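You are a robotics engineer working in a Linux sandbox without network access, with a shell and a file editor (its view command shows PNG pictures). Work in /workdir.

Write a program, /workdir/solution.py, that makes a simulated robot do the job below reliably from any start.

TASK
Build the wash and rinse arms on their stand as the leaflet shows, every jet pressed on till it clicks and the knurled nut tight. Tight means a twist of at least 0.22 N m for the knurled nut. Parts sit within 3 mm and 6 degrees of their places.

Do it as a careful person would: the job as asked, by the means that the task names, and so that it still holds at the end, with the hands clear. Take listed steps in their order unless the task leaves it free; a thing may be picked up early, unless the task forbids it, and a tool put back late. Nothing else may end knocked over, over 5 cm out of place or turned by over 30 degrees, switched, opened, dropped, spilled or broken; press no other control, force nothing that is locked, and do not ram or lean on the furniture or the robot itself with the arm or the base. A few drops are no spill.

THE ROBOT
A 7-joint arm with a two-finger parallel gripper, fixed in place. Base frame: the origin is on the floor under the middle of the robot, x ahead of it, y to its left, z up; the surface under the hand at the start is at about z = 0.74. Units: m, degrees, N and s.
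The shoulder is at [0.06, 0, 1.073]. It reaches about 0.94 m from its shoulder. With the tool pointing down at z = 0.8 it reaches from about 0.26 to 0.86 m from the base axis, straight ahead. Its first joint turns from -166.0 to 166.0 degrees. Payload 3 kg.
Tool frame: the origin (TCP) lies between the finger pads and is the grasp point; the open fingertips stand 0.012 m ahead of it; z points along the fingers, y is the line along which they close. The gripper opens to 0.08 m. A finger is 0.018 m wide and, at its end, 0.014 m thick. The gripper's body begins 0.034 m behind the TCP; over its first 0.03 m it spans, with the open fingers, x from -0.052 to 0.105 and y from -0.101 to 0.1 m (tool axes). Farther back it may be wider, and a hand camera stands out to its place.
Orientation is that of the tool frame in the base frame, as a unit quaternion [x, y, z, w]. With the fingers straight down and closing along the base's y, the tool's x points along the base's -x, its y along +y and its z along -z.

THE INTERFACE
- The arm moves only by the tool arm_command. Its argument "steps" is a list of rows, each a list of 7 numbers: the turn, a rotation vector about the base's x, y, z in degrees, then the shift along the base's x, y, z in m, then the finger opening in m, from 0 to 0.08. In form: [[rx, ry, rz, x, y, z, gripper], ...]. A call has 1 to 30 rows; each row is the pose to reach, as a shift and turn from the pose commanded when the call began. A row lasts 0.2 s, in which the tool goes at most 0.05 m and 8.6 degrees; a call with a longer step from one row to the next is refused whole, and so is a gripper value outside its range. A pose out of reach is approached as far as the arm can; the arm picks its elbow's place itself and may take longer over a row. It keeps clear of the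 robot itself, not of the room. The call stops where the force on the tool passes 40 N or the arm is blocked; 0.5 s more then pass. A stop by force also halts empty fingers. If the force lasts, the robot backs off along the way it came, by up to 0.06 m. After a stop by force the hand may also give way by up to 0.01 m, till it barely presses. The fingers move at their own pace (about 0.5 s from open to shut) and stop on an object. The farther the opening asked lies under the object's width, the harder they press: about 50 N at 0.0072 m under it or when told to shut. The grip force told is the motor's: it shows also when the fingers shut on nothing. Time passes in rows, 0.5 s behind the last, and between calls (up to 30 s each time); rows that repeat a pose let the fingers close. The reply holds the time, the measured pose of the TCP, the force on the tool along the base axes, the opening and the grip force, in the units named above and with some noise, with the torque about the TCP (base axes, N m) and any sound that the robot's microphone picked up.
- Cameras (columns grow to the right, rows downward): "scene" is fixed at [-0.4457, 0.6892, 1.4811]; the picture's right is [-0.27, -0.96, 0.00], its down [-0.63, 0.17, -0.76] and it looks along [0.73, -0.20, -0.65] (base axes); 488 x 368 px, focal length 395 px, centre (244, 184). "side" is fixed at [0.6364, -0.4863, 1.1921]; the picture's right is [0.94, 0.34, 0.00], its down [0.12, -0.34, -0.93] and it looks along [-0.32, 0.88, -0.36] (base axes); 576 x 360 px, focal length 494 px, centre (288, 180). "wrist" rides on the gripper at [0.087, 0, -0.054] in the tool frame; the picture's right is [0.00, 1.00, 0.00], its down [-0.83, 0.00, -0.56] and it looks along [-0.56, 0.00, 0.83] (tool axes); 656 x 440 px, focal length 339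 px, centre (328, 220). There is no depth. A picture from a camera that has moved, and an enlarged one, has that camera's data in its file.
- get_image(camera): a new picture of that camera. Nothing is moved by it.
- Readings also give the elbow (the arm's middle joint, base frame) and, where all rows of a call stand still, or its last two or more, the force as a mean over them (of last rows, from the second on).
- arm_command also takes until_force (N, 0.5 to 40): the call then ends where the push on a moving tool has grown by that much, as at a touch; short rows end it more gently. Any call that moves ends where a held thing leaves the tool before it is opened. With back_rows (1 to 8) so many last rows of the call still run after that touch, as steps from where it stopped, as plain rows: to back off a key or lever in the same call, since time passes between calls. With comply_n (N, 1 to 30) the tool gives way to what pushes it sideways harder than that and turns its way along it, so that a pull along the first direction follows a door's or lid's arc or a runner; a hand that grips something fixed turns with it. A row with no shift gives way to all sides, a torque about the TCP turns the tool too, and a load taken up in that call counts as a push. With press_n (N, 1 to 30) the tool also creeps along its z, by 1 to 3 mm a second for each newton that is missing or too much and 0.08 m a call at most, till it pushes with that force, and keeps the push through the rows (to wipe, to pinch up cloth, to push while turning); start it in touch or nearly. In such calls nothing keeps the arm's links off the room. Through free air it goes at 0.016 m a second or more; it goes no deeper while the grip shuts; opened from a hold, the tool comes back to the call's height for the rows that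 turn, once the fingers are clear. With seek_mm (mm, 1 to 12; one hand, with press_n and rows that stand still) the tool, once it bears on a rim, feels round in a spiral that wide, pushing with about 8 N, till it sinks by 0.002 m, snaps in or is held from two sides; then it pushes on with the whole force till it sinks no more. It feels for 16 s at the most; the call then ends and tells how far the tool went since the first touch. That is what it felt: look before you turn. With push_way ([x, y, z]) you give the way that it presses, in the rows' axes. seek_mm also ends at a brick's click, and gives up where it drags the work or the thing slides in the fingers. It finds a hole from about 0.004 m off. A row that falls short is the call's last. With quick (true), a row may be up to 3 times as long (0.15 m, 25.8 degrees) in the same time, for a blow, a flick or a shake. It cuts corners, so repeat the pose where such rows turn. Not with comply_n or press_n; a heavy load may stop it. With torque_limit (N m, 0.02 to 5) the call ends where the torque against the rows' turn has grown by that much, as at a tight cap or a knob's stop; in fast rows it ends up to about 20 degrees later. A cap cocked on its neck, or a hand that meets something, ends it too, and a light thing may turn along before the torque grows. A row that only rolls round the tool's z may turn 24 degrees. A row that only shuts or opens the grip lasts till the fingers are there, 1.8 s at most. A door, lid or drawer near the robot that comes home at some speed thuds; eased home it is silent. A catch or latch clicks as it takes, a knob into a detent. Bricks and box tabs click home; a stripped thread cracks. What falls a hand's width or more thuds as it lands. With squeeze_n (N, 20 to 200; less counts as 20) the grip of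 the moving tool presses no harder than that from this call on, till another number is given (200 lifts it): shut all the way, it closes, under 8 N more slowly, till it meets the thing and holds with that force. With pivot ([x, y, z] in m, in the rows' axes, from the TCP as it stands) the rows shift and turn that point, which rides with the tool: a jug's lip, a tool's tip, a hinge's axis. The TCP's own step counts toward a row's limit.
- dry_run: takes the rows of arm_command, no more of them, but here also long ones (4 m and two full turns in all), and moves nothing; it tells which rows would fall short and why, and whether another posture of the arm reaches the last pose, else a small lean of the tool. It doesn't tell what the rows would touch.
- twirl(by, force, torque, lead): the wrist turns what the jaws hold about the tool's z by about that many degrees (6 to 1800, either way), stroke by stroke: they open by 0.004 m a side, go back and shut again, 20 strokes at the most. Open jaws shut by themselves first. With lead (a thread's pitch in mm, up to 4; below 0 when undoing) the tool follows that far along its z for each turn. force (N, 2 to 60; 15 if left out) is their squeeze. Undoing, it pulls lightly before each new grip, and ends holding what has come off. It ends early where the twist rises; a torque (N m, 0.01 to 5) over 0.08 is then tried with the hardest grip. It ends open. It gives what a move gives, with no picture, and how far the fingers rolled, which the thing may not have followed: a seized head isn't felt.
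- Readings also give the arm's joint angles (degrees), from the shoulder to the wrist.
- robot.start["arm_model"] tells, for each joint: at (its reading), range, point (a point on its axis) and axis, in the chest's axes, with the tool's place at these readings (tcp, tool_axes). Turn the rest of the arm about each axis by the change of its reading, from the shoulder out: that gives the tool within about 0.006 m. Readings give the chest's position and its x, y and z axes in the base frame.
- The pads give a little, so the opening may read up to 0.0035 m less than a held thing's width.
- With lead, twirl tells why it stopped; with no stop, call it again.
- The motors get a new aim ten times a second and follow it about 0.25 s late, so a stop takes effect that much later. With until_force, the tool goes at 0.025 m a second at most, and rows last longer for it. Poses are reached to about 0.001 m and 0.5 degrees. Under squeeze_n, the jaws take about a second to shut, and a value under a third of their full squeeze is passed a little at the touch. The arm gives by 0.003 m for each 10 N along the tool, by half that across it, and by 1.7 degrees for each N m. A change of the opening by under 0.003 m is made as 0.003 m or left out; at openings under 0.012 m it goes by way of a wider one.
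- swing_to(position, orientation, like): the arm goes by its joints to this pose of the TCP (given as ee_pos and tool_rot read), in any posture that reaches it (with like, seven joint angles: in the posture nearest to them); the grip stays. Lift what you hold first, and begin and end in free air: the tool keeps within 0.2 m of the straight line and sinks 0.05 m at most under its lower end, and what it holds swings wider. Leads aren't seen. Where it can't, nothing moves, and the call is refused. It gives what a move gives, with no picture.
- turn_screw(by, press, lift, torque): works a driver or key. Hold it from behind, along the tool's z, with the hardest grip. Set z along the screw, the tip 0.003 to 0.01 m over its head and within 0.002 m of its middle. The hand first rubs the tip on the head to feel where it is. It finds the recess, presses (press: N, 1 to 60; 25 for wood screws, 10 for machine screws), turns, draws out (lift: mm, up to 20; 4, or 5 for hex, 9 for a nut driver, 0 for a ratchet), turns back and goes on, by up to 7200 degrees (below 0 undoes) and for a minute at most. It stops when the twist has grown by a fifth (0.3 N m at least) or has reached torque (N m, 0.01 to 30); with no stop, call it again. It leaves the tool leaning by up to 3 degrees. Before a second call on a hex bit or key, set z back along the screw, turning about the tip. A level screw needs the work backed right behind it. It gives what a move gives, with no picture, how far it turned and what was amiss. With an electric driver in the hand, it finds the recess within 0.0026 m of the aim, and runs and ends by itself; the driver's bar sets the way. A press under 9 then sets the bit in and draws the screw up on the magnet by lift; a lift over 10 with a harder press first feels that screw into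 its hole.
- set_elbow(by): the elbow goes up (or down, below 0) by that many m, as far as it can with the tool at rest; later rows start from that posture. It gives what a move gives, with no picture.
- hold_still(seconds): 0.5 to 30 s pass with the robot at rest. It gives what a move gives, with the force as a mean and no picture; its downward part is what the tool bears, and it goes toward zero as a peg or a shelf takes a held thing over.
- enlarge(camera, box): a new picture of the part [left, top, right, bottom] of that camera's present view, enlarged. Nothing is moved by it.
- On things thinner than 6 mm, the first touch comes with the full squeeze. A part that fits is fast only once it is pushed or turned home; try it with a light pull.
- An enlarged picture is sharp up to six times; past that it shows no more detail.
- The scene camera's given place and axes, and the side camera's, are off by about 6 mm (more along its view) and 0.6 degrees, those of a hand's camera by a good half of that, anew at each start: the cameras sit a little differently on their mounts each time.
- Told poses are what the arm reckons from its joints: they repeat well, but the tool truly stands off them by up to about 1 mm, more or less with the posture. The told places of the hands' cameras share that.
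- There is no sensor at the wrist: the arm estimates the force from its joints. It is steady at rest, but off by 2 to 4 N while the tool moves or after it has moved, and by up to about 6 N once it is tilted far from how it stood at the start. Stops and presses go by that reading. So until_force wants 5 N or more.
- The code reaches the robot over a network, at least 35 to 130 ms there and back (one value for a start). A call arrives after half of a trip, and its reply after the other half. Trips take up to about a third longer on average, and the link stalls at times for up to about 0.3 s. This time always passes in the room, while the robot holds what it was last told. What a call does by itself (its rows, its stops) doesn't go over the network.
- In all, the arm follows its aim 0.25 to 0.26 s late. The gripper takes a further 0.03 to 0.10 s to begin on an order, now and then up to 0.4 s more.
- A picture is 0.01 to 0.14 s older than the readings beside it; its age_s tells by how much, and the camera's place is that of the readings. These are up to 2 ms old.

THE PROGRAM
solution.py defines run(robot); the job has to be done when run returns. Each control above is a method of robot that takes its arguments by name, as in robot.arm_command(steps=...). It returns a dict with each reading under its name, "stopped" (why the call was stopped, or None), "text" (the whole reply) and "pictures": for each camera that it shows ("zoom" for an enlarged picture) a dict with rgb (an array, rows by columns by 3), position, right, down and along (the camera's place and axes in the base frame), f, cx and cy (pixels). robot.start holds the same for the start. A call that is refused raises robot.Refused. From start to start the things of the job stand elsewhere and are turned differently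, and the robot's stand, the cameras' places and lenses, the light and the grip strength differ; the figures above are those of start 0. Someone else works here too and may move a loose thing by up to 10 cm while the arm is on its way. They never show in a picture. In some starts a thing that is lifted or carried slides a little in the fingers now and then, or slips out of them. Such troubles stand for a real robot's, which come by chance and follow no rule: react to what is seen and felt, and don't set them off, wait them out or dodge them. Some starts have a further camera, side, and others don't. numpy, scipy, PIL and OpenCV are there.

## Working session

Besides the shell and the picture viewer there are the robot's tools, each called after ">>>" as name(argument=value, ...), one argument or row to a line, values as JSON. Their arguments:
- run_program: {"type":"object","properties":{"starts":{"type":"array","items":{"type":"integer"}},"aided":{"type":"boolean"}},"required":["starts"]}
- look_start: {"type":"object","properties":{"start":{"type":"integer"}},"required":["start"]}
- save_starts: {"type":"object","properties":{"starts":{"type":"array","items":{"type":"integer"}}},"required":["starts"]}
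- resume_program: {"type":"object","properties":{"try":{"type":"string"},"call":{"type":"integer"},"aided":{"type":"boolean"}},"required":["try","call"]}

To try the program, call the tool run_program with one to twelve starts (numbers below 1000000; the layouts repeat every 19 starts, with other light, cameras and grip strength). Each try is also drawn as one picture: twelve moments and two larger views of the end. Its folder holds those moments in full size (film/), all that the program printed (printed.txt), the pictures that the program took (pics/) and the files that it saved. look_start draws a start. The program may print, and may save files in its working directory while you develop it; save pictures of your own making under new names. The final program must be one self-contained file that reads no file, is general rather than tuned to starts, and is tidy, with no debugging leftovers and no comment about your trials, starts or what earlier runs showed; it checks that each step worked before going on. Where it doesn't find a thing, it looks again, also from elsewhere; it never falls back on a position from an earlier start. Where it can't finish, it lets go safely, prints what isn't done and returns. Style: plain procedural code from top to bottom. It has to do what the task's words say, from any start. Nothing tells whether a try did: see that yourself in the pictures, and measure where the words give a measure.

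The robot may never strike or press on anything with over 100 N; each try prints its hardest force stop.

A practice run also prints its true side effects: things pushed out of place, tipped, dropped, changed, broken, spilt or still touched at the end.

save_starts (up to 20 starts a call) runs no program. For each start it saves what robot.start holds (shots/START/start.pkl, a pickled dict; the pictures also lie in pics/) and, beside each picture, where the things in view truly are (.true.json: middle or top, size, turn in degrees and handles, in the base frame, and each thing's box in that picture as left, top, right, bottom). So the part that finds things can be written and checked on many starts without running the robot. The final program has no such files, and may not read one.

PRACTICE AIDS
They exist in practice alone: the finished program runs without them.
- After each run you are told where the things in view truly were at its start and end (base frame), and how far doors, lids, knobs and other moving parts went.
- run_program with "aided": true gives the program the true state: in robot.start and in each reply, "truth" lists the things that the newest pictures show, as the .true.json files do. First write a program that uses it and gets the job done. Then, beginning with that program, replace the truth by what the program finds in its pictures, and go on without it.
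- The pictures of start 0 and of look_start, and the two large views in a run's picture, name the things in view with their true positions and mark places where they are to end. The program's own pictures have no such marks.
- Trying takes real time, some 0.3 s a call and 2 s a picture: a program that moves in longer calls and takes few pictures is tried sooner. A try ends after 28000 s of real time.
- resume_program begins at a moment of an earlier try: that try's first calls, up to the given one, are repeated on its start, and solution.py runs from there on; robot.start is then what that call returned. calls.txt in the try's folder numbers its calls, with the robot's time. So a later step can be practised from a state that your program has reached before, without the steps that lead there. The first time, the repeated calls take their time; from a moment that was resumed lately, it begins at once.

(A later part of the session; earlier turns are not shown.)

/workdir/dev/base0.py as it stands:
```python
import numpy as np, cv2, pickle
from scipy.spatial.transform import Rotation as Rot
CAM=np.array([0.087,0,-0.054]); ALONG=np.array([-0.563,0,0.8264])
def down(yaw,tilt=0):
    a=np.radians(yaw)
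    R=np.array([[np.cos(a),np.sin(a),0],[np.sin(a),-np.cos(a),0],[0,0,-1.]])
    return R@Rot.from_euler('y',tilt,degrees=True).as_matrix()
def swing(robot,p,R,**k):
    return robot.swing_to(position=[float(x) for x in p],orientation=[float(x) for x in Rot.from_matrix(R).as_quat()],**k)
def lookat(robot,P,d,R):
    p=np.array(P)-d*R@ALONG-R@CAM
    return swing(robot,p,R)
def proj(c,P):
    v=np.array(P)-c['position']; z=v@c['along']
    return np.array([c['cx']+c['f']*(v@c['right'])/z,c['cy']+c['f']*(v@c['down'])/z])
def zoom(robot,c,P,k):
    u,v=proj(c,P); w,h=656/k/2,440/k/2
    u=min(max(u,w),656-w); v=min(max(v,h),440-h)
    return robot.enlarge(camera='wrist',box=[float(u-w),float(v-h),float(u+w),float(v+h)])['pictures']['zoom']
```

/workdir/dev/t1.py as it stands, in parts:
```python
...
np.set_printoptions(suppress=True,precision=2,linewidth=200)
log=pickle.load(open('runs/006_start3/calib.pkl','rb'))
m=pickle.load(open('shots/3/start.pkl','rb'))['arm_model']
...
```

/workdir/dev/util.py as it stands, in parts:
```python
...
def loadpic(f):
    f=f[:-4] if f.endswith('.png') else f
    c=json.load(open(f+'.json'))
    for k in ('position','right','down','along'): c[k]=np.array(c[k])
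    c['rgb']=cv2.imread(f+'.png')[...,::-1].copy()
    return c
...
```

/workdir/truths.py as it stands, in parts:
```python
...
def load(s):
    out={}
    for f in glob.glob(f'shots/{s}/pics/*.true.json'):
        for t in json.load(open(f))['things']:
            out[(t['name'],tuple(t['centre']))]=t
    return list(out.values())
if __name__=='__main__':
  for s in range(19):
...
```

View /workdir/tmp/a.png

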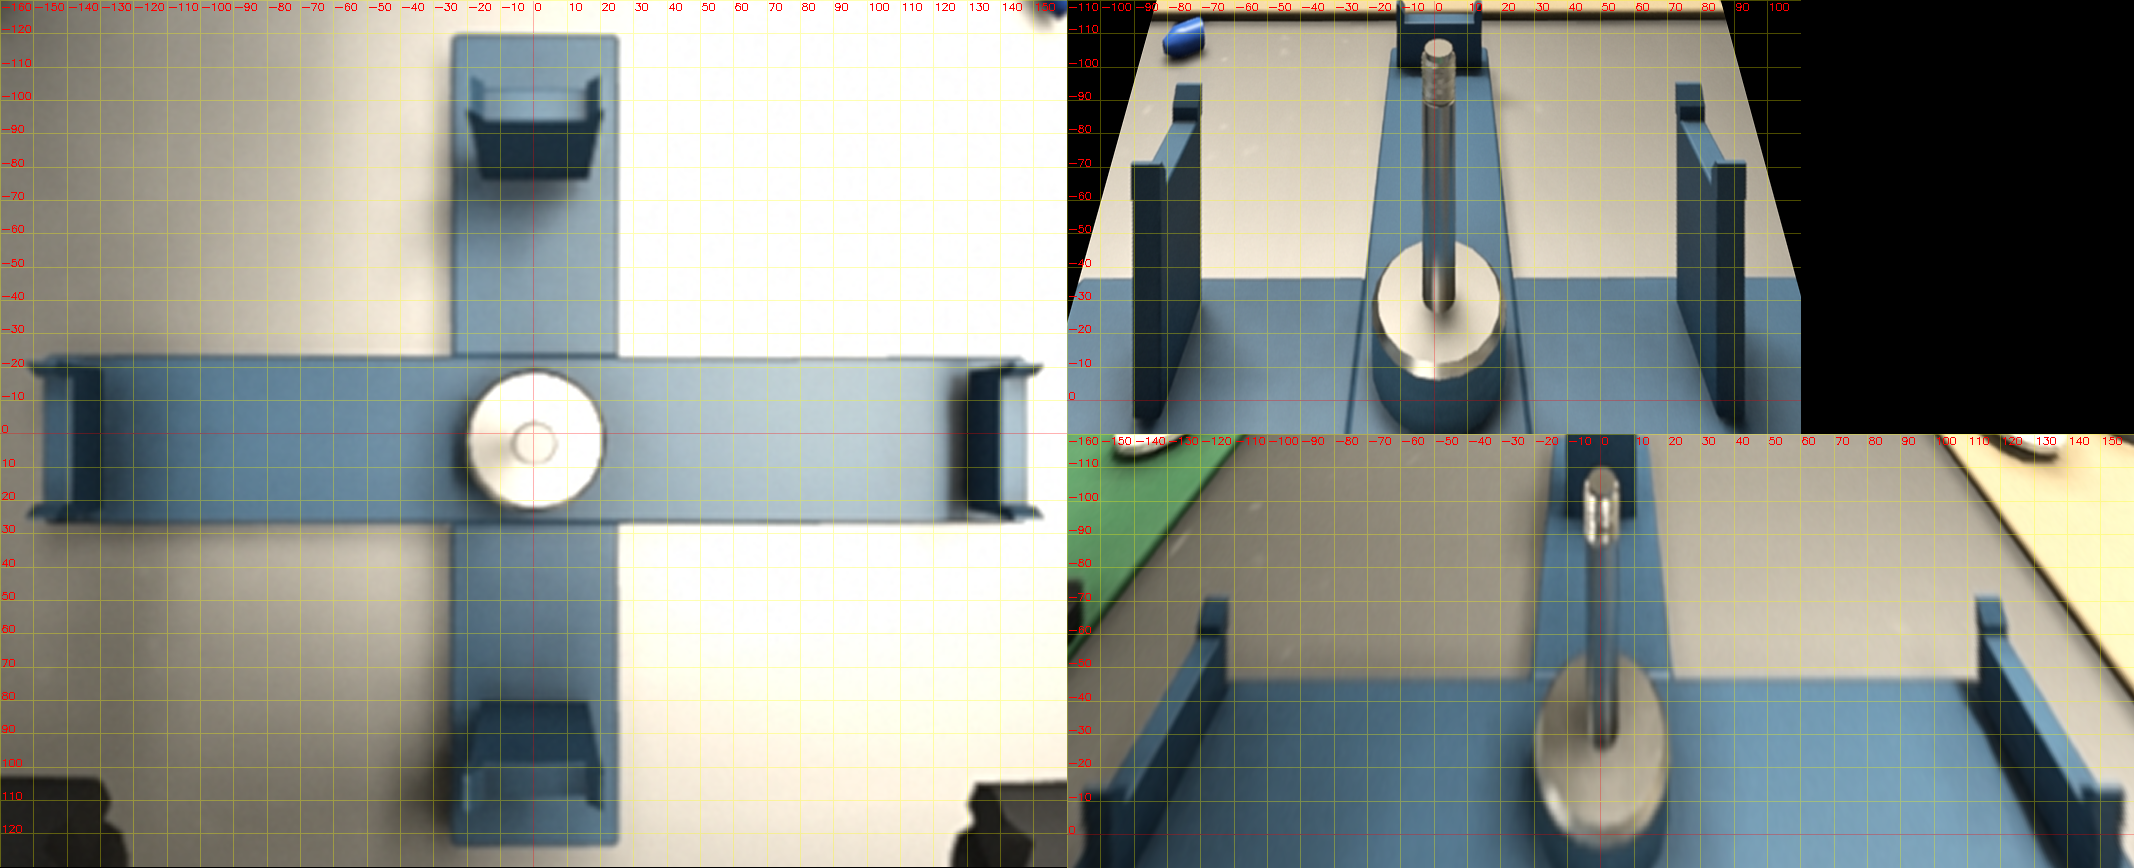

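```bash
cd /workdir; cat > dev/eng.py <<'E'
import cv2
import numpy as np
from scipy.spatial import ConvexHull
from scipy.spatial.transform import Rotation
MM=1e-3
def turn(v): return Rotation.from_rotvec(v).as_matrix()
def unit(v):
    v=np.asarray(v,float); return v/np.maximum(np.linalg.norm(v,axis=-1,keepdims=True),1e-12)
def ring(r,z,x=0.,n=40):
    a=np.arange(n)*2*np.pi/n
    return np.c_[x+r*np.cos(a),r*np.sin(a),np.full(n,z)]*MM
def lathe(profile,x=0.,n=40): return np.vstack([ring(r,z,x,n) for r,z in profile])
def block(xs,ys,zs): return np.array([[x,y,z] for x in xs for y in ys for z in zs])*MM
def shape(solids,rims=()):
    return dict(solids=solids,planes=[np.unique(ConvexHull(s[:,:3]).equations.round(7),axis=0) for s in solids],rims=list(rims))
def project(view,P):
    c=(P-view['pos'])@view['axes']
    return view['centre']+view['f']*c[...,:2]/np.maximum(c[...,2:],1e-3)
def blocked(planes,start,eye):
    a=start@planes[:,:3].T+planes[:,3]; b=(eye-start)@planes[:,:3].T
    with np.errstate(divide='ignore',invalid='ignore'): t=-a/b
    enter=np.where(b<0,t,0).max(1,initial=0); leave=np.where(b>=0,t,1).min(1,initial=1)
    return enter<leave
def outline(model,R,p,view,step):
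    eye=(view['pos']-p)@R
    loops=[]
    for k,s in enumerate(model['solids']):
        uv=project(view,s[:,:3]@R.T+p)
        loops.append((s[cv2.convexHull(uv.astype(np.float32),returnPoints=False)[:,0]],k))
    for s,side in model['rims']:
        if (eye[2]-s[0,2])*side>0.15*np.linalg.norm(eye-s[0,:3]): loops.append((s,-1))
    X,N,K=[],[],[]
    for s,k in loops:
        s=np.vstack([s,s[:1]]); uv=project(view,s[:,:3]@R.T+p)
        d=np.diff(uv,axis=0); L=np.r_[0,np.cumsum(np.linalg.norm(d,axis=1))]
        at=np.arange(step/2,L[-1],max(step,L[-1]/600)); i=np.searchsorted(L,at)-1
        t=((at-L[i])/(L[i+1]-L[i]))[:,None]
        X.append(s[i]+t*(s[i+1]-s[i])); N.append(unit(d[i])@[[0,-1],[1,0]]); K.append(np.full(len(i),k))
    X,N,K=np.vstack(X),np.vstack(N),np.concatenate(K)
    probe=X[:,:3]+0.25*MM*N@view['axes'][:,:2].T@R
    probe=probe+np.where(K<0,0.8,-0.8)[:,None]*MM*unit(eye-probe)
    uv=project(view,X[:,:3]@R.T+p); h,w=view['rgb'].shape[:2]
    ok=(uv>4).all(1)&(uv<[w-4,h-4]).all(1)
    for k,planes in enumerate(model['planes']):
        m=ok&(K!=k); ok[m]=~blocked(planes,probe[m],eye)
    return X[ok],N[ok],K[ok]
def edges(view,uv,N,reach):
    s=np.arange(-reach-1.5,reach+1.6,0.5); T=N@[[0,1],[-1,0]]
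    prof=0
    for k in (-1.5,0,1.5):
        g=(uv[:,None]+s[None,:,None]*N[:,None]+k*T[:,None]-0.5).astype(np.float32)
        prof=prof+cv2.remap(view['soft'],g[...,0],g[...,1],cv2.INTER_LINEAR,borderMode=cv2.BORDER_REPLICATE)/3
    d=np.linalg.norm(prof[:,4:]-prof[:,:-4],axis=2)/2/np.sqrt(3); s=s[2:-2]
    peak=(d[:,1:-1]>=d[:,2:])&(d[:,1:-1]>=d[:,:-2])
    i=1+np.argmax(peak*np.sqrt(d[:,1:-1])*np.exp(-0.5*(s[1:-1]/reach/0.8)**2),1); r=np.arange(len(uv))
    a,b,c=d[r,i-1],d[r,i],d[r,i+1]
    off=s[i]+0.25*np.clip((a-c)/np.minimum(a+c-2*b,-1e-6),-1,1)
    return off,peak[r,i-1]*b**2/(b**2+2.5**2)
def mkview(c,x=np.zeros(6),axes=None,pos=None):
    A=np.stack([c['right'],c['down'],c['along']],1) if axes is None else axes
    u,_,vt=np.linalg.svd(A);A=u@vt
    return dict(pos=(c['position'] if pos is None else pos)+A@x[:3],axes=A@turn(x[3:6]),f=c['f'],centre=np.array([c['cx'],c['cy']]),rgb=c['rgb'],soft=cv2.GaussianBlur(c['rgb'].astype(np.float32),(0,0),0.8))
def draw(view,model,R,p,sc=1):
    im=cv2.resize(view['rgb'][...,::-1].copy(),None,fx=sc,fy=sc,interpolation=cv2.INTER_CUBIC)
    X,N,K=outline(model,R,p,view,4)
    for u in project(view,X[:,:3]@R.T+p)*sc: im[int(u[1]),int(u[0])]=(0,255,255);im[int(u[1])+1,int(u[0])]=(0,0,255)
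    return im
E
cat > dev/fitdims.py <<'E'
import sys; sys.path.insert(0,'dev')
from eng import *
np.set_printoptions(suppress=True,precision=3,linewidth=200)
def withder(build,D,free):
    s0,r0=build(**D); S=[[s] for s in s0]; Rr=[[r] for r,_ in r0]
    for k in free:
        s1,r1=build(**{**D,k:D[k]+1e-3})
        for a,b,c in zip(S,s1,s0): a.append((b-c)/1e-3)
        for a,(b,_),(c,_) in zip(Rr,r1,r0): a.append((b-c)/1e-3)
    return shape([np.hstack(a) for a in S],[(np.hstack(a),sd) for a,(_,sd) in zip(Rr,r0)])
def fitdims(build,D,free,R,p,mk,x,cal=True,reaches=(8,8,5,5,3,3,2,2,2,2),perview=0,psig=(1,1,1,1,1,1)):
    # mk(x) -> list of (group,view)
    D=dict(D);nv=max(g for g,_ in mk(x))+1;dv=np.zeros((nv,6))
    for reach in reaches:
        M=withder(build,D,free);J=[];r=[];W=[];G=[]
        for g_,v in mk(x):
            v['pos']=v['pos']+dv[g_,:3];v['axes']=turn(dv[g_,3:])@v['axes']
            X,N,K=outline(M,R,p,v,4)
            if len(X)==0: continue
            P=X[:,:3]@R.T+p;uv=project(v,P)
            off,w=edges(v,uv,N,reach*(1 if v['f']<400 else 1.5))
            c=(P-v['pos'])@v['axes']
            g=v['f']/c[:,2:]*np.c_[N,-(N*c[:,:2]).sum(1)/c[:,2]]@v['axes'].T
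            jd=np.einsum('nkj,nj->nk',X[:,3:].reshape(len(X),-1,3),g@R)
            jv=np.zeros((len(X),nv*6)); jv[:,g_*6:g_*6+6]=np.c_[-g,-np.cross(P-v['pos'],g)]
            J.append(np.c_[g,np.cross(P-p,g),-g@v['axes'],-np.cross(P-v['pos'],g)@v['axes'],jd,jv]);r.append(off);W.append(w);G.append(np.full(len(w),g_))
        J=np.vstack(J);r=np.concatenate(r);W=np.concatenate(W);G=np.concatenate(G)
        sig=np.r_[psig,np.full(6,1e-2 if cal else 1e-9),np.full(len(free),1.),np.tile(np.r_[[1e-4]*3,[3e-4]*3]*max(perview,1e-6),nv)]
        cur=np.r_[np.zeros(12+len(free)),dv.ravel()]
        d=np.zeros(J.shape[1])
        for it in range(4):
            w=W/(1+((r-J@d)/(reach*.2))**2)
            d=np.linalg.solve((J*w[:,None]).T@J+np.diag(1/sig**2),(J*w[:,None]).T@r-cur/sig**2)
        p=p+d[:3];R=turn(d[3:6])@R;x=x+d[6:12]
        for k,e in zip(free,d[12:]): D[k]+=e
        dv+=d[12+len(free):].reshape(-1,6)
    e=abs(r-J@d)
    print('med res',np.median(e[W>.5]).round(3),'cal',x[:3]*1e3,np.degrees(x[3:]),'p',p*1e3,'rot',Rotation.from_matrix(R).as_euler('xyz',degrees=True))
    print({k:round(float(D[k]),2) for k in free})
    if perview: print(np.c_[dv[:,:3]*1e3,np.degrees(dv[:,3:])])
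    return D,R,p,x
def stand(L=145,W=25,T=10,L2=120,T2=9.5,br=19,bz=26,bc=1.5,sr=5,tz=101,pr=4.2,pz=104,a0=124,a1=132,aw=20,az=31,ai=15.5,ah=36,at=43,b0=77,b1=85,bw=16,bzz=69,bi=11.5,bh=74,bt=80,aw2=20,bw2=16):
    S=[block((-L,L),(-W,W),(0,T)),block((-W,W),(-L2,L2),(0,T2)),lathe([(br,T),(br,bz-bc),(br-bc,bz)]),lathe([(sr,bz),(sr,tz)]),lathe([(pr,tz),(pr,pz)])]
    for s in (1,-1):
        S.append(block((s*a0,s*a1),(-aw,aw),(T,az))); S.append(block((-bw,bw),(s*b0,s*b1),(T,bzz)))
        for t in (1,-1):
            S.append(np.array([[s*x,t*y,z] for x in (a0,a1) for y,z in ((ai,az),(ai,ah),(aw2,at),(aw2,az))])*MM)
            S.append(np.array([[t*y,s*x,z] for x in (b0,b1) for y,z in ((bi,bzz),(bi,bh),(bw2,bt),(bw2,bzz))])*MM)
    return S,[]
if __name__=='__main__':
    import pickle,inspect
    log=pickle.load(open('runs/006_start3/calib.pkl','rb'))[:9]
    D={k:v.default for k,v in inspect.signature(stand).parameters.items()}
    x0=np.r_[np.array([0.6,-0.93,-4.05])/1e3,np.radians([-0.388,0.077,-0.214])]
    for mode in ('told','ee'):
        E=turn(np.radians([0,0.19,0.01])) if mode=='ee' else np.eye(3)
        def mk(x): return [(i,mkview(c,x,E@np.stack([c['right'],c['down'],c['along']],1))) for i,l in enumerate(log) for c in [l[2]]+l[3]]
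        R=turn([0,0,np.radians(-45)]);p=np.array([.414,.405,.739])
        D1,R,p,x=fitdims(stand,D,[],R,p,mk,x0,reaches=(8,8,5))
        D1,R,p,x=fitdims(stand,D1,list(D),R,p,mk,x)
        D1,R,p,x=fitdims(stand,D1,list(D),R,p,mk,x,perview=1,reaches=(2,2,2))
    M=shape(*stand(**D1)); V=mk(x)
    cv2.imwrite('tmp/a.png',np.vstack([np.hstack([draw(V[k][1],M,R,p) for k in ks]) for ks in ((0,1,5),(8,9,15))]))
E
time python3 dev/fitdims.py
```

```text
med res 0.717 cal [-0.272 -0.909 -3.905] [-0.293  0.221 -0.344] p [414.341 404.499 741.432] rot [  0.088  -0.124 -44.822]
{}
med res 0.319 cal [-0.075 -0.916 -0.896] [-0.287  0.176 -0.303] p [414.347 404.489 742.961] rot [  0.095  -0.104 -44.878]
{'L': 144.81, 'W': 24.84, 'T': 7.58, 'L2': 119.91, 'T2': 7.88, 'br': 18.06, 'bz': 27.37, 'bc': 0.23, 'sr': 4.87, 'tz': 98.92, 'pr': 3.97, 'pz': 101.2, 'a0': 127.22, 'a1': 127.01, 'aw': 20.85, 'az': 31.39, 'ai': 17.03, 'ah': 36.57, 'at': 41.46, 'b0': 76.42, 'b1': 83.98, 'bw': 15.6, 'bzz': 69.75, 'bi': 11.92, 'bh': 74.87, 'bt': 79.69, 'aw2': 21.05, 'bw2': 16.07}
med res 0.22 cal [-0.029 -0.978 -0.385] [-0.29   0.173 -0.262] p [414.31  404.525 743.11 ] rot [  0.083  -0.11  -44.915]
{'L': 144.72, 'W': 24.81, 'T': 7.45, 'L2': 119.81, 'T2': 7.52, 'br': 18.03, 'bz': 27.19, 'bc': 0.42, 'sr': 4.91, 'tz': 98.54, 'pr': 3.96, 'pz': 100.71, 'a0': 126.99, 'a1': 127.11, 'aw': 20.83, 'az': 30.85, 'ai': 17.0, 'ah': 36.05, 'at': 40.89, 'b0': 76.3, 'b1': 83.81, 'bw': 15.61, 'bzz': 69.54, 'bi': 11.98, 'bh': 74.44, 'bt': 79.23, 'aw2': 21.04, 'bw2': 16.01}
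[[-0.005  0.158  0.004  0.025 -0.     0.024]
 [ 0.032  0.024 -0.007  0.002 -0.008 -0.01 ]
 [-0.09   0.091  0.014 -0.     0.011  0.012]
 [-0.068  0.099  0.127  0.021 -0.002 -0.001]
 [ 0.045 -0.092 -0.154  0.003  0.013  0.006]
 [ 0.033 -0.072 -0.061 -0.013 -0.006 -0.012]
 [ 0.011 -0.059  0.038 -0.006  0.001 -0.001]
 [ 0.056 -0.156 -0.039 -0.011 -0.    -0.006]
 [-0.014  0.007  0.079 -0.005  0.003 -0.009]]
med res 0.714 cal [ 0.179 -1.022 -3.949] [-0.341  0.124 -0.192] p [413.39  404.592 741.683] rot [ -0.065   0.116 -44.979]
{}
med res 0.373 cal [ 0.274 -1.339 -1.278] [-0.381  0.1   -0.22 ] p [413.39  404.522 742.682] rot [ -0.12    0.097 -44.967]
{'L': 144.97, 'W': 24.83, 'T': 8.08, 'L2': 120.08, 'T2': 8.15, 'br': 18.11, 'bz': 27.4, 'bc': 0.15, 'sr': 4.88, 'tz': 98.93, 'pr': 4.1, 'pz': 101.14, 'a0': 127.31, 'a1': 126.98, 'aw': 20.85, 'az': 32.05, 'ai': 17.06, 'ah': 37.24, 'at': 42.32, 'b0': 76.55, 'b1': 84.1, 'bw': 15.63, 'bzz': 69.97, 'bi': 11.95, 'bh': 74.51, 'bt': 80.08, 'aw2': 21.08, 'bw2': 16.18}
med res 0.221 cal [ 0.031 -0.94  -0.984] [-0.299  0.153 -0.241] p [413.422 404.523 743.156] rot [ -0.052   0.024 -44.93 ]
{'L': 144.99, 'W': 24.85, 'T': 7.43, 'L2': 120.01, 'T2': 7.54, 'br': 18.07, 'bz': 27.19, 'bc': 0.38, 'sr': 4.92, 'tz': 98.64, 'pr': 3.97, 'pz': 100.87, 'a0': 127.13, 'a1': 127.36, 'aw': 20.87, 'az': 30.97, 'ai': 17.02, 'ah': 36.1, 'at': 41.22, 'b0': 76.43, 'b1': 83.97, 'bw': 15.64, 'bzz': 69.62, 'bi': 12.02, 'bh': 74.58, 'bt': 79.34, 'aw2': 21.09, 'bw2': 16.07}
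[[-0.002  0.195  0.086  0.033 -0.005  0.026]
 [ 0.095  0.006 -0.009 -0.    -0.015 -0.012]
 [-0.125  0.09   0.148  0.     0.006  0.013]
 [-0.1    0.09   0.027  0.014  0.003  0.   ]
 [-0.001 -0.124  0.023 -0.015  0.004  0.005]
 [-0.05  -0.068 -0.32  -0.032 -0.02  -0.005]
 [ 0.112 -0.063  0.115 -0.002 -0.02  -0.007]
 [-0.008 -0.135 -0.023 -0.011  0.008 -0.004]
 [ 0.078  0.007 -0.049 -0.001 -0.016 -0.01 ]]
real	0m7.382s
user	0m10.505s
sys	0m0.249s
```

View /workdir/tmp/a.png

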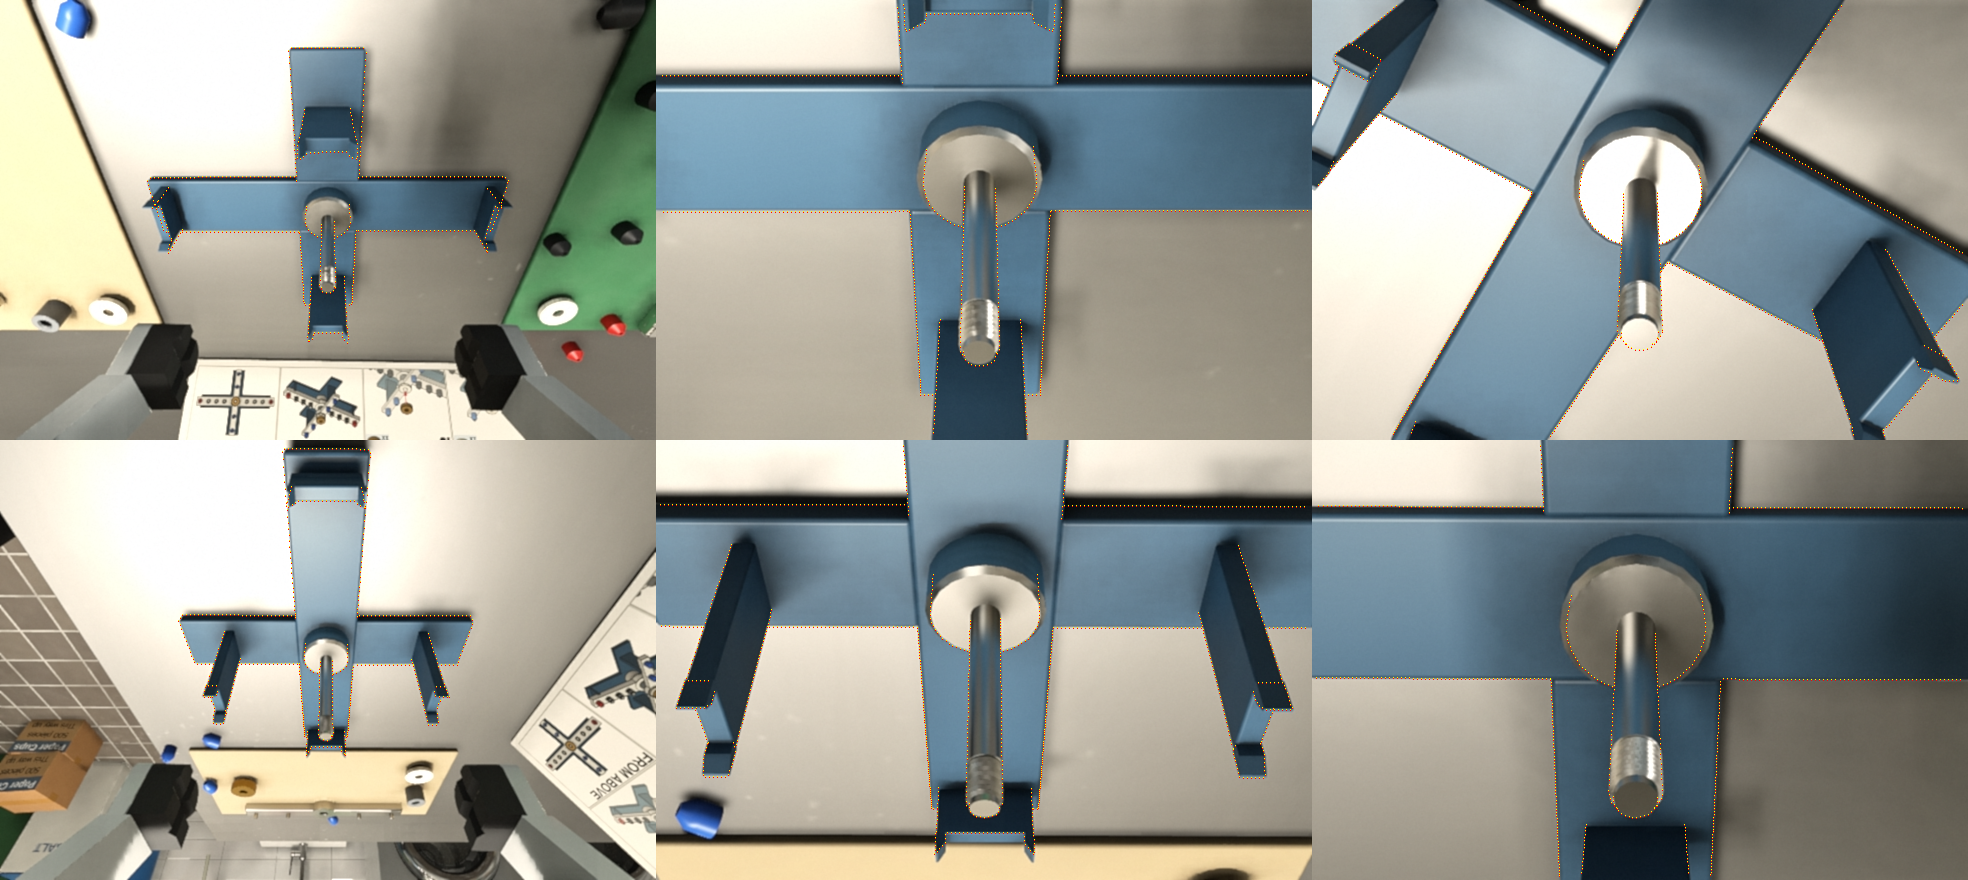

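```bash
cd /workdir; cat > dev/fit2.py <<'E'
import sys; sys.path.insert(0,'dev')
from fitdims import *
import pickle,inspect
def stand(L=145,W=24.8,T=10,L2=120,T2=10,br=19,bz=30,bc=1.2,sr=5,tz=101.5,pr=4,pz=104,a0=126,a1=134,aw=20.8,az=34.5,ai=17,ah=39,at=44,b0=76,b1=84,bw=15.6,bzz=72.5,bi=12,bh=77.5,bt=82.5,aw2=21,bw2=16):
    S=[block((-L,L),(-W,W),(T-1,T)),block((-W,W),(-L2,L2),(T2-1,T2)),lathe([(br,bz-bc-.5),(br,bz-bc),(br-bc,bz)],n=24),lathe([(sr,bz),(sr,tz)]),lathe([(pr,tz),(pr,pz)])]
    for s in (1,-1):
        S.append(block((s*a0,s*a1),(-aw,aw),(T,az))); S.append(block((-bw,bw),(s*b0,s*b1),(T,bzz)))
        for t in (1,-1):
            S.append(np.array([[s*x,t*y,z] for x in (a0,a1) for y,z in ((ai,az),(ai,ah),(aw2,at),(aw2,az))])*MM)
            S.append(np.array([[t*y,s*x,z] for x in (b0,b1) for y,z in ((bi,bzz),(bi,bh),(bw2,bt),(bw2,bzz))])*MM)
    return S,[]
if __name__=='__main__':
    log=pickle.load(open('runs/006_start3/calib.pkl','rb'))[:9]
    D={k:v.default for k,v in inspect.signature(stand).parameters.items()}
    x0=np.r_[np.array([0,-0.93,-1])/1e3,np.radians([-0.3,0.17,-0.26])]
    for mode in ('ee','told'):
        E=turn(np.radians([0,0.19,0.01])) if mode=='ee' else np.eye(3)
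        def mk(x): return [(i,mkview(c,x,E@np.stack([c['right'],c['down'],c['along']],1))) for i,l in enumerate(log) for c in [l[2]]+l[3]]
        R=turn([0,0,np.radians(-44.9)]);p=np.array([.414,.4045,.740])
        fr=[k for k in D if k!='pz']
        D1,R,p,x=fitdims(stand,D,[],R,p,mk,x0,reaches=(5,5,3,3,3))
        D1,R,p,x=fitdims(stand,D1,fr,R,p,mk,x,reaches=(3,)*5+(2,)*5)
        D1,R,p,x=fitdims(stand,D1,fr,R,p,mk,x,perview=1,reaches=(2,)*8)
    M=shape(*stand(**D1)); V=mk(x)
    cv2.imwrite('tmp/a.png',np.vstack([np.hstack([draw(V[k][1],M,R,p) for k in ks]) for ks in ((2,3,5),(11,14,17))]))
E
time python3 dev/fit2.py
```

```text
med res 0.662 cal [ 0.1   -0.195 -1.144] [-0.184  0.132 -0.24 ] p [413.409 404.513 740.971] rot [ -0.095   0.094 -44.934]
{}
med res 0.461 cal [ 0.523 -1.046 -4.861] [-0.376  0.055 -0.047] p [413.504 404.429 741.414] rot [ -0.112  -0.059 -45.138]
{'L': 146.33, 'W': 24.77, 'T': 10.7, 'L2': 121.04, 'T2': 10.66, 'br': 18.34, 'bz': 30.41, 'bc': 0.9, 'sr': 4.91, 'tz': 101.84, 'pr': 4.04, 'a0': 128.76, 'a1': 135.75, 'aw': 21.09, 'az': 35.23, 'ai': 17.43, 'ah': 39.34, 'at': 43.41, 'b0': 77.44, 'b1': 85.06, 'bw': 15.81, 'bzz': 72.45, 'bi': 12.06, 'bh': 77.09, 'bt': 82.58, 'aw2': 21.2, 'bw2': 16.38}
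med res 0.356 cal [-0.503 -1.506 -3.256] [-0.454  0.272 -0.337] p [413.379 404.465 740.906] rot [ -0.056   0.047 -44.798]
{'L': 145.64, 'W': 24.63, 'T': 11.07, 'L2': 120.5, 'T2': 10.86, 'br': 18.18, 'bz': 30.54, 'bc': 0.76, 'sr': 4.96, 'tz': 101.68, 'pr': 3.99, 'a0': 127.91, 'a1': 135.42, 'aw': 20.87, 'az': 34.35, 'ai': 17.33, 'ah': 39.59, 'at': 43.6, 'b0': 77.02, 'b1': 84.64, 'bw': 15.73, 'bzz': 72.53, 'bi': 12.09, 'bh': 76.98, 'bt': 82.25, 'aw2': 21.09, 'bw2': 16.24}
[[ 0.029  0.221  0.153  0.048 -0.018  0.011]
 [ 0.052 -0.034 -0.074  0.    -0.003 -0.019]
 [-0.098  0.066  0.047 -0.007  0.023  0.011]
 [-0.127  0.061  0.027  0.005  0.003  0.022]
 [-0.103 -0.093  0.116 -0.023 -0.003 -0.01 ]
 [-0.008 -0.084 -0.188 -0.017 -0.009  0.002]
 [ 0.104 -0.155 -0.011 -0.027 -0.013 -0.005]
 [ 0.019  0.018 -0.076  0.005  0.005 -0.005]
 [ 0.134  0.     0.006 -0.007 -0.025 -0.005]]
med res 0.627 cal [-0.257 -0.222 -1.07 ] [-0.171  0.211 -0.371] p [414.364 404.471 740.832] rot [  0.076  -0.088 -44.798]
{}
med res 0.449 cal [-0.06  -1.052 -3.204] [-0.319  0.178 -0.235] p [414.442 404.421 740.82 ] rot [  0.114  -0.168 -44.944]
{'L': 145.78, 'W': 24.65, 'T': 10.68, 'L2': 120.54, 'T2': 10.63, 'br': 18.22, 'bz': 30.43, 'bc': 0.86, 'sr': 4.92, 'tz': 101.7, 'pr': 4.0, 'a0': 128.21, 'a1': 135.88, 'aw': 20.88, 'az': 33.5, 'ai': 17.36, 'ah': 39.14, 'at': 43.45, 'b0': 77.08, 'b1': 84.69, 'bw': 15.74, 'bzz': 72.29, 'bi': 12.03, 'bh': 77.34, 'bt': 82.29, 'aw2': 21.13, 'bw2': 16.22}
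med res 0.353 cal [-0.618 -1.543 -2.368] [-0.444  0.302 -0.383] p [414.295 404.475 740.634] rot [  0.092  -0.09  -44.755]
{'L': 145.25, 'W': 24.56, 'T': 11.27, 'L2': 120.2, 'T2': 11.03, 'br': 18.12, 'bz': 30.58, 'bc': 0.64, 'sr': 4.94, 'tz': 101.7, 'pr': 3.98, 'a0': 127.6, 'a1': 135.11, 'aw': 20.81, 'az': 34.53, 'ai': 17.26, 'ah': 39.67, 'at': 43.74, 'b0': 76.81, 'b1': 84.4, 'bw': 15.69, 'bzz': 72.6, 'bi': 12.04, 'bh': 77.02, 'bt': 82.28, 'aw2': 21.04, 'bw2': 16.16}
[[ 0.023  0.175  0.086  0.039 -0.013  0.007]
 [-0.007 -0.012 -0.078  0.004  0.001 -0.016]
 [-0.066  0.073 -0.061 -0.005  0.028  0.01 ]
 [-0.098  0.073  0.092  0.011 -0.002  0.022]
 [-0.054 -0.062 -0.054 -0.007  0.004 -0.005]
 [ 0.067 -0.074  0.043 -0.001  0.    -0.005]
 [ 0.013 -0.163 -0.058 -0.032  0.005 -0.002]
 [ 0.076 -0.    -0.061  0.005 -0.    -0.007]
 [ 0.046 -0.01   0.092 -0.011 -0.006 -0.005]]
real	0m10.844s
user	0m16.223s
sys	0m0.250s
```

```bash
cd /workdir; cat > dev/x5.py <<'E'
def run(robot):
    T=robot.start['truth']
    st=[t for t in T if 'stand' in t['name']][0]
    S=np.array(st['centre']); S[2]=.74; A=st['yaw']; a=np.radians(A); ex=np.array([np.cos(a),np.sin(a),0]); ey=np.array([-np.sin(a),np.cos(a),0]); ez=np.array([0,0,1.])
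    P=np.array(min([t for t in T if 'red' in t['name']],key=lambda t:np.hypot(*t['centre'][:2]))['centre'])
    az=np.degrees(np.arctan2(P[1],P[0]-.06))
    log=[]
    rng=np.random.default_rng(1)
    def rec(tag,zs):
        r=robot.hold_still(seconds=0.5)
        g=robot.get_image(camera='wrist'); c=g['pictures']['wrist']
        log.append((tag,{k:v for k,v in r.items() if k!='pictures'},c,[zoom(robot,c,Q,k) for Q,k in zs],P))
    for yaw in (0,-50,-100,0,50,100,150):
        for tilt,d,u,v in ((0,.18,0,.1),(25,.26,.4,-.2),(-22,.26,-.4,-.1)):
            R=down(az+180+yaw,tilt)
            if yaw==0: u=rng.uniform(-.5,.5)*(tilt!=0);v=rng.uniform(-.4,.1)*(tilt!=0);d+=rng.uniform(0,.1)
            ray=ALONG+u*np.array([0,1,0])+v*np.cross(ALONG,[0,1,0]); ray/=np.linalg.norm(ray)
            p=P-d*R@ray-R@CAM
            if p[2]<.83 or ((p-S)@ey>.12 and (p-S)@ex>-.33): continue
            try: swing(robot,p,R)
            except robot.Refused as e: print('refused',e); continue
            rec('jet',[(P,6)])
    for d,yaw,tilt in ((.27,-90,0),(.25,-150,10),(.25,-30,10),(.28,-180,-10),(.28,0,-10)):
        lookat(robot,S+.03*ez,d,down(A+yaw,tilt)); rec('stand',[(S+.05*ez,2.5)])
    swing(robot,S+.2*ex-.0*ey+.1*ez,down(A+180))
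    for w in (.08,.05,.02,.0):
        r=robot.arm_command(steps=[[0,0,0,0,0,0,w]]*3)
        p=np.array(r['ee_pos']);R=Rot.from_quat(r['tool_rot']).as_matrix()
        rec('finger',[(p+R@[0,s*(w/2+.008),0],3.5) for s in ((1,-1) if w>.03 else (0,))])
    pickle.dump(log,open('calib.pkl','wb'))
E
cat dev/base0.py dev/x5.py > solution.py
```

```text
(no output)
```

>>> run_program(
  starts=[9,14],
  aided=true,
)

```text
start 9: the program ran to its end; ended at 98 s after 111 calls; force stops 0; side effects: none; picture: runs/007_start9/film.png
truly, at the start (base frame, m): spray arm stand middle [0.354, 0.42, 0.792], turned -47.0 degrees; thrust washer middle [0.262, 0.658, 0.758], turned -45.0 degrees; long wash arm middle [0.087, 0.656, 0.76], turned 45.0 degrees; spacer bush middle [0.504, 0.342, 0.752], turned 40.0 degrees; short rinse arm middle [0.691, 0.216, 0.758], turned 144.0 degrees; thrust washer middle [0.587, 0.332, 0.758], turned -45.0 degrees; black wash jet middle [0.058, 0.43, 0.749], turned -147.0 degrees; black wash jet middle [0.047, 0.539, 0.757], turned -29.0 degrees; black wash jet middle [0.081, 0.555, 0.757], turned -45.0 degrees; black wash jet middle [0.004, 0.453, 0.749], turned -137.0 degrees; black wash jet middle [0.141, 0.617, 0.757], turned 60.0 degrees; black wash jet middle [0.096, 0.594, 0.757], turned -82.0 degrees; red drive jet middle [0.316, 0.747, 0.749], turned 125.0 degrees; red drive jet middle [0.226, 0.612, 0.757], turned 120.0 degrees; blue rinse jet middle [0.571, 0.202, 0.756], turned -95.0 degrees; blue rinse jet middle [0.411, 0.23, 0.748], turned 133.0 degrees
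truly, at the end (base frame, m): spray arm stand middle [0.354, 0.42, 0.792], turned -47.0 degrees; thrust washer middle [0.262, 0.658, 0.758], turned -45.0 degrees; long wash arm middle [0.087, 0.656, 0.76], turned 45.0 degrees; spacer bush middle [0.504, 0.342, 0.752], turned 40.0 degrees; short rinse arm middle [0.691, 0.216, 0.758], turned 144.0 degrees; thrust washer middle [0.587, 0.332, 0.758], turned -45.0 degrees; black wash jet middle [0.058, 0.43, 0.749], turned -147.0 degrees; black wash jet middle [0.047, 0.539, 0.757], turned -29.0 degrees; black wash jet middle [0.081, 0.555, 0.757], turned -45.0 degrees; black wash jet middle [0.004, 0.453, 0.749], turned -137.0 degrees; black wash jet middle [0.141, 0.617, 0.757], turned 60.0 degrees; black wash jet middle [0.096, 0.594, 0.757], turned -82.0 degrees; red drive jet middle [0.316, 0.747, 0.749], turned 125.0 degrees; red drive jet middle [0.226, 0.612, 0.757], turned 120.0 degrees; blue rinse jet middle [0.571, 0.202, 0.756], turned -95.0 degrees; blue rinse jet middle [0.411, 0.23, 0.748], turned 133.0 degrees

start 14: the program ran to its end; ended at 107 s after 115 calls; force stops 0; side effects: none; picture: runs/007_start14/film.png
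truly, at the start (base frame, m): spray arm stand middle [0.424, 0.426, 0.792], turned -45.0 degrees; thrust washer middle [0.332, 0.658, 0.758], turned -45.0 degrees; long wash arm middle [0.098, 0.665, 0.758], turned 45.0 degrees; spacer bush middle [0.73, 0.376, 0.751], turned 164.0 degrees; short rinse arm middle [0.747, 0.22, 0.758], turned -116.0 degrees; thrust washer middle [0.656, 0.337, 0.758], turned -47.0 degrees; black wash jet middle [0.063, 0.465, 0.749], turned 10.0 degrees; black wash jet middle [0.125, 0.602, 0.757], turned 9.0 degrees; black wash jet middle [0.134, 0.552, 0.757], turned -72.0 degrees; black wash jet middle [0.326, 0.598, 0.757], turned 0.0 degrees; black wash jet middle [0.215, 0.464, 0.749], turned 43.0 degrees; black wash jet middle [0.175, 0.541, 0.757], turned 46.0 degrees; red drive jet middle [0.266, 0.698, 0.757], turned 104.0 degrees; red drive jet middle [0.276, 0.601, 0.757], turned -45.0 degrees; blue rinse jet middle [0.556, 0.177, 0.756], turned -110.0 degrees; blue rinse jet middle [0.553, 0.05, 0.756], turned -9.0 degrees
truly, at the end (base frame, m): spray arm stand middle [0.424, 0.426, 0.792], turned -45.0 degrees; thrust washer middle [0.332, 0.658, 0.758], turned -45.0 degrees; long wash arm middle [0.098, 0.665, 0.758], turned 45.0 degrees; spacer bush middle [0.73, 0.376, 0.751], turned 164.0 degrees; short rinse arm middle [0.747, 0.22, 0.758], turned -116.0 degrees; thrust washer middle [0.656, 0.337, 0.758], turned -47.0 degrees; black wash jet middle [0.063, 0.465, 0.749], turned 10.0 degrees; black wash jet middle [0.125, 0.602, 0.757], turned 9.0 degrees; black wash jet middle [0.134, 0.552, 0.757], turned -72.0 degrees; black wash jet middle [0.326, 0.598, 0.757], turned 0.0 degrees; black wash jet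 middle [0.215, 0.464, 0.749], turned 43.0 degrees; black wash jet middle [0.175, 0.541, 0.757], turned 46.0 degrees; red drive jet middle [0.266, 0.698, 0.757], turned 104.0 degrees; red drive jet middle [0.276, 0.601, 0.757], turned -45.0 degrees; blue rinse jet middle [0.556, 0.177, 0.756], turned -110.0 degrees; blue rinse jet middle [0.553, 0.05, 0.756], turned -9.0 degrees
```

```bash
cd /workdir; ls runs; python3 - <<'E'
import pickle,cv2,numpy as np,glob
for k,f in enumerate(sorted(glob.glob('runs/00[78]*/calib.pkl'))):
    log=pickle.load(open(f,'rb')); print([l[0] for l in log],[l[1]['width'] for l in log[-4:]])
    ims=[cv2.resize(l[3][0]['rgb'][...,::-1],None,fx=.33,fy=.33,interpolation=cv2.INTER_AREA) for l in log if l[0]=='jet'][:18]
    while len(ims)<18: ims.append(ims[0]*0)
    a=np.vstack([np.hstack(ims[k:k+9]) for k in (0,9)])
    ims=[z['rgb'][...,::-1] for l in log if l[0]=='finger' for z in l[3]]
    b=np.vstack([np.hstack(ims[k:k+3]) for k in (0,3)])
    cv2.imwrite(f'tmp/a{k}.png',np.vstack([cv2.resize(a,(b.shape[1],a.shape[0])),b]))
E
```

```text
002_start2
003_start2
004_start2
005_start2
006_start3
007_start14
007_start9
['jet', 'jet', 'jet', 'jet', 'jet', 'jet', 'jet', 'jet', 'jet', 'jet', 'jet', 'jet', 'jet', 'jet', 'jet', 'jet', 'jet', 'jet', 'jet', 'stand', 'stand', 'stand', 'stand', 'stand', 'finger', 'finger', 'finger', 'finger'] [0.08, 0.05, 0.02, 0.0]
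['jet', 'jet', 'jet', 'jet', 'jet', 'jet', 'jet', 'jet', 'jet', 'jet', 'jet', 'jet', 'jet', 'jet', 'jet', 'jet', 'jet', 'jet', 'stand', 'stand', 'stand', 'stand', 'stand', 'finger', 'finger', 'finger', 'finger'] [0.0799, 0.05, 0.02, 0.0]
```

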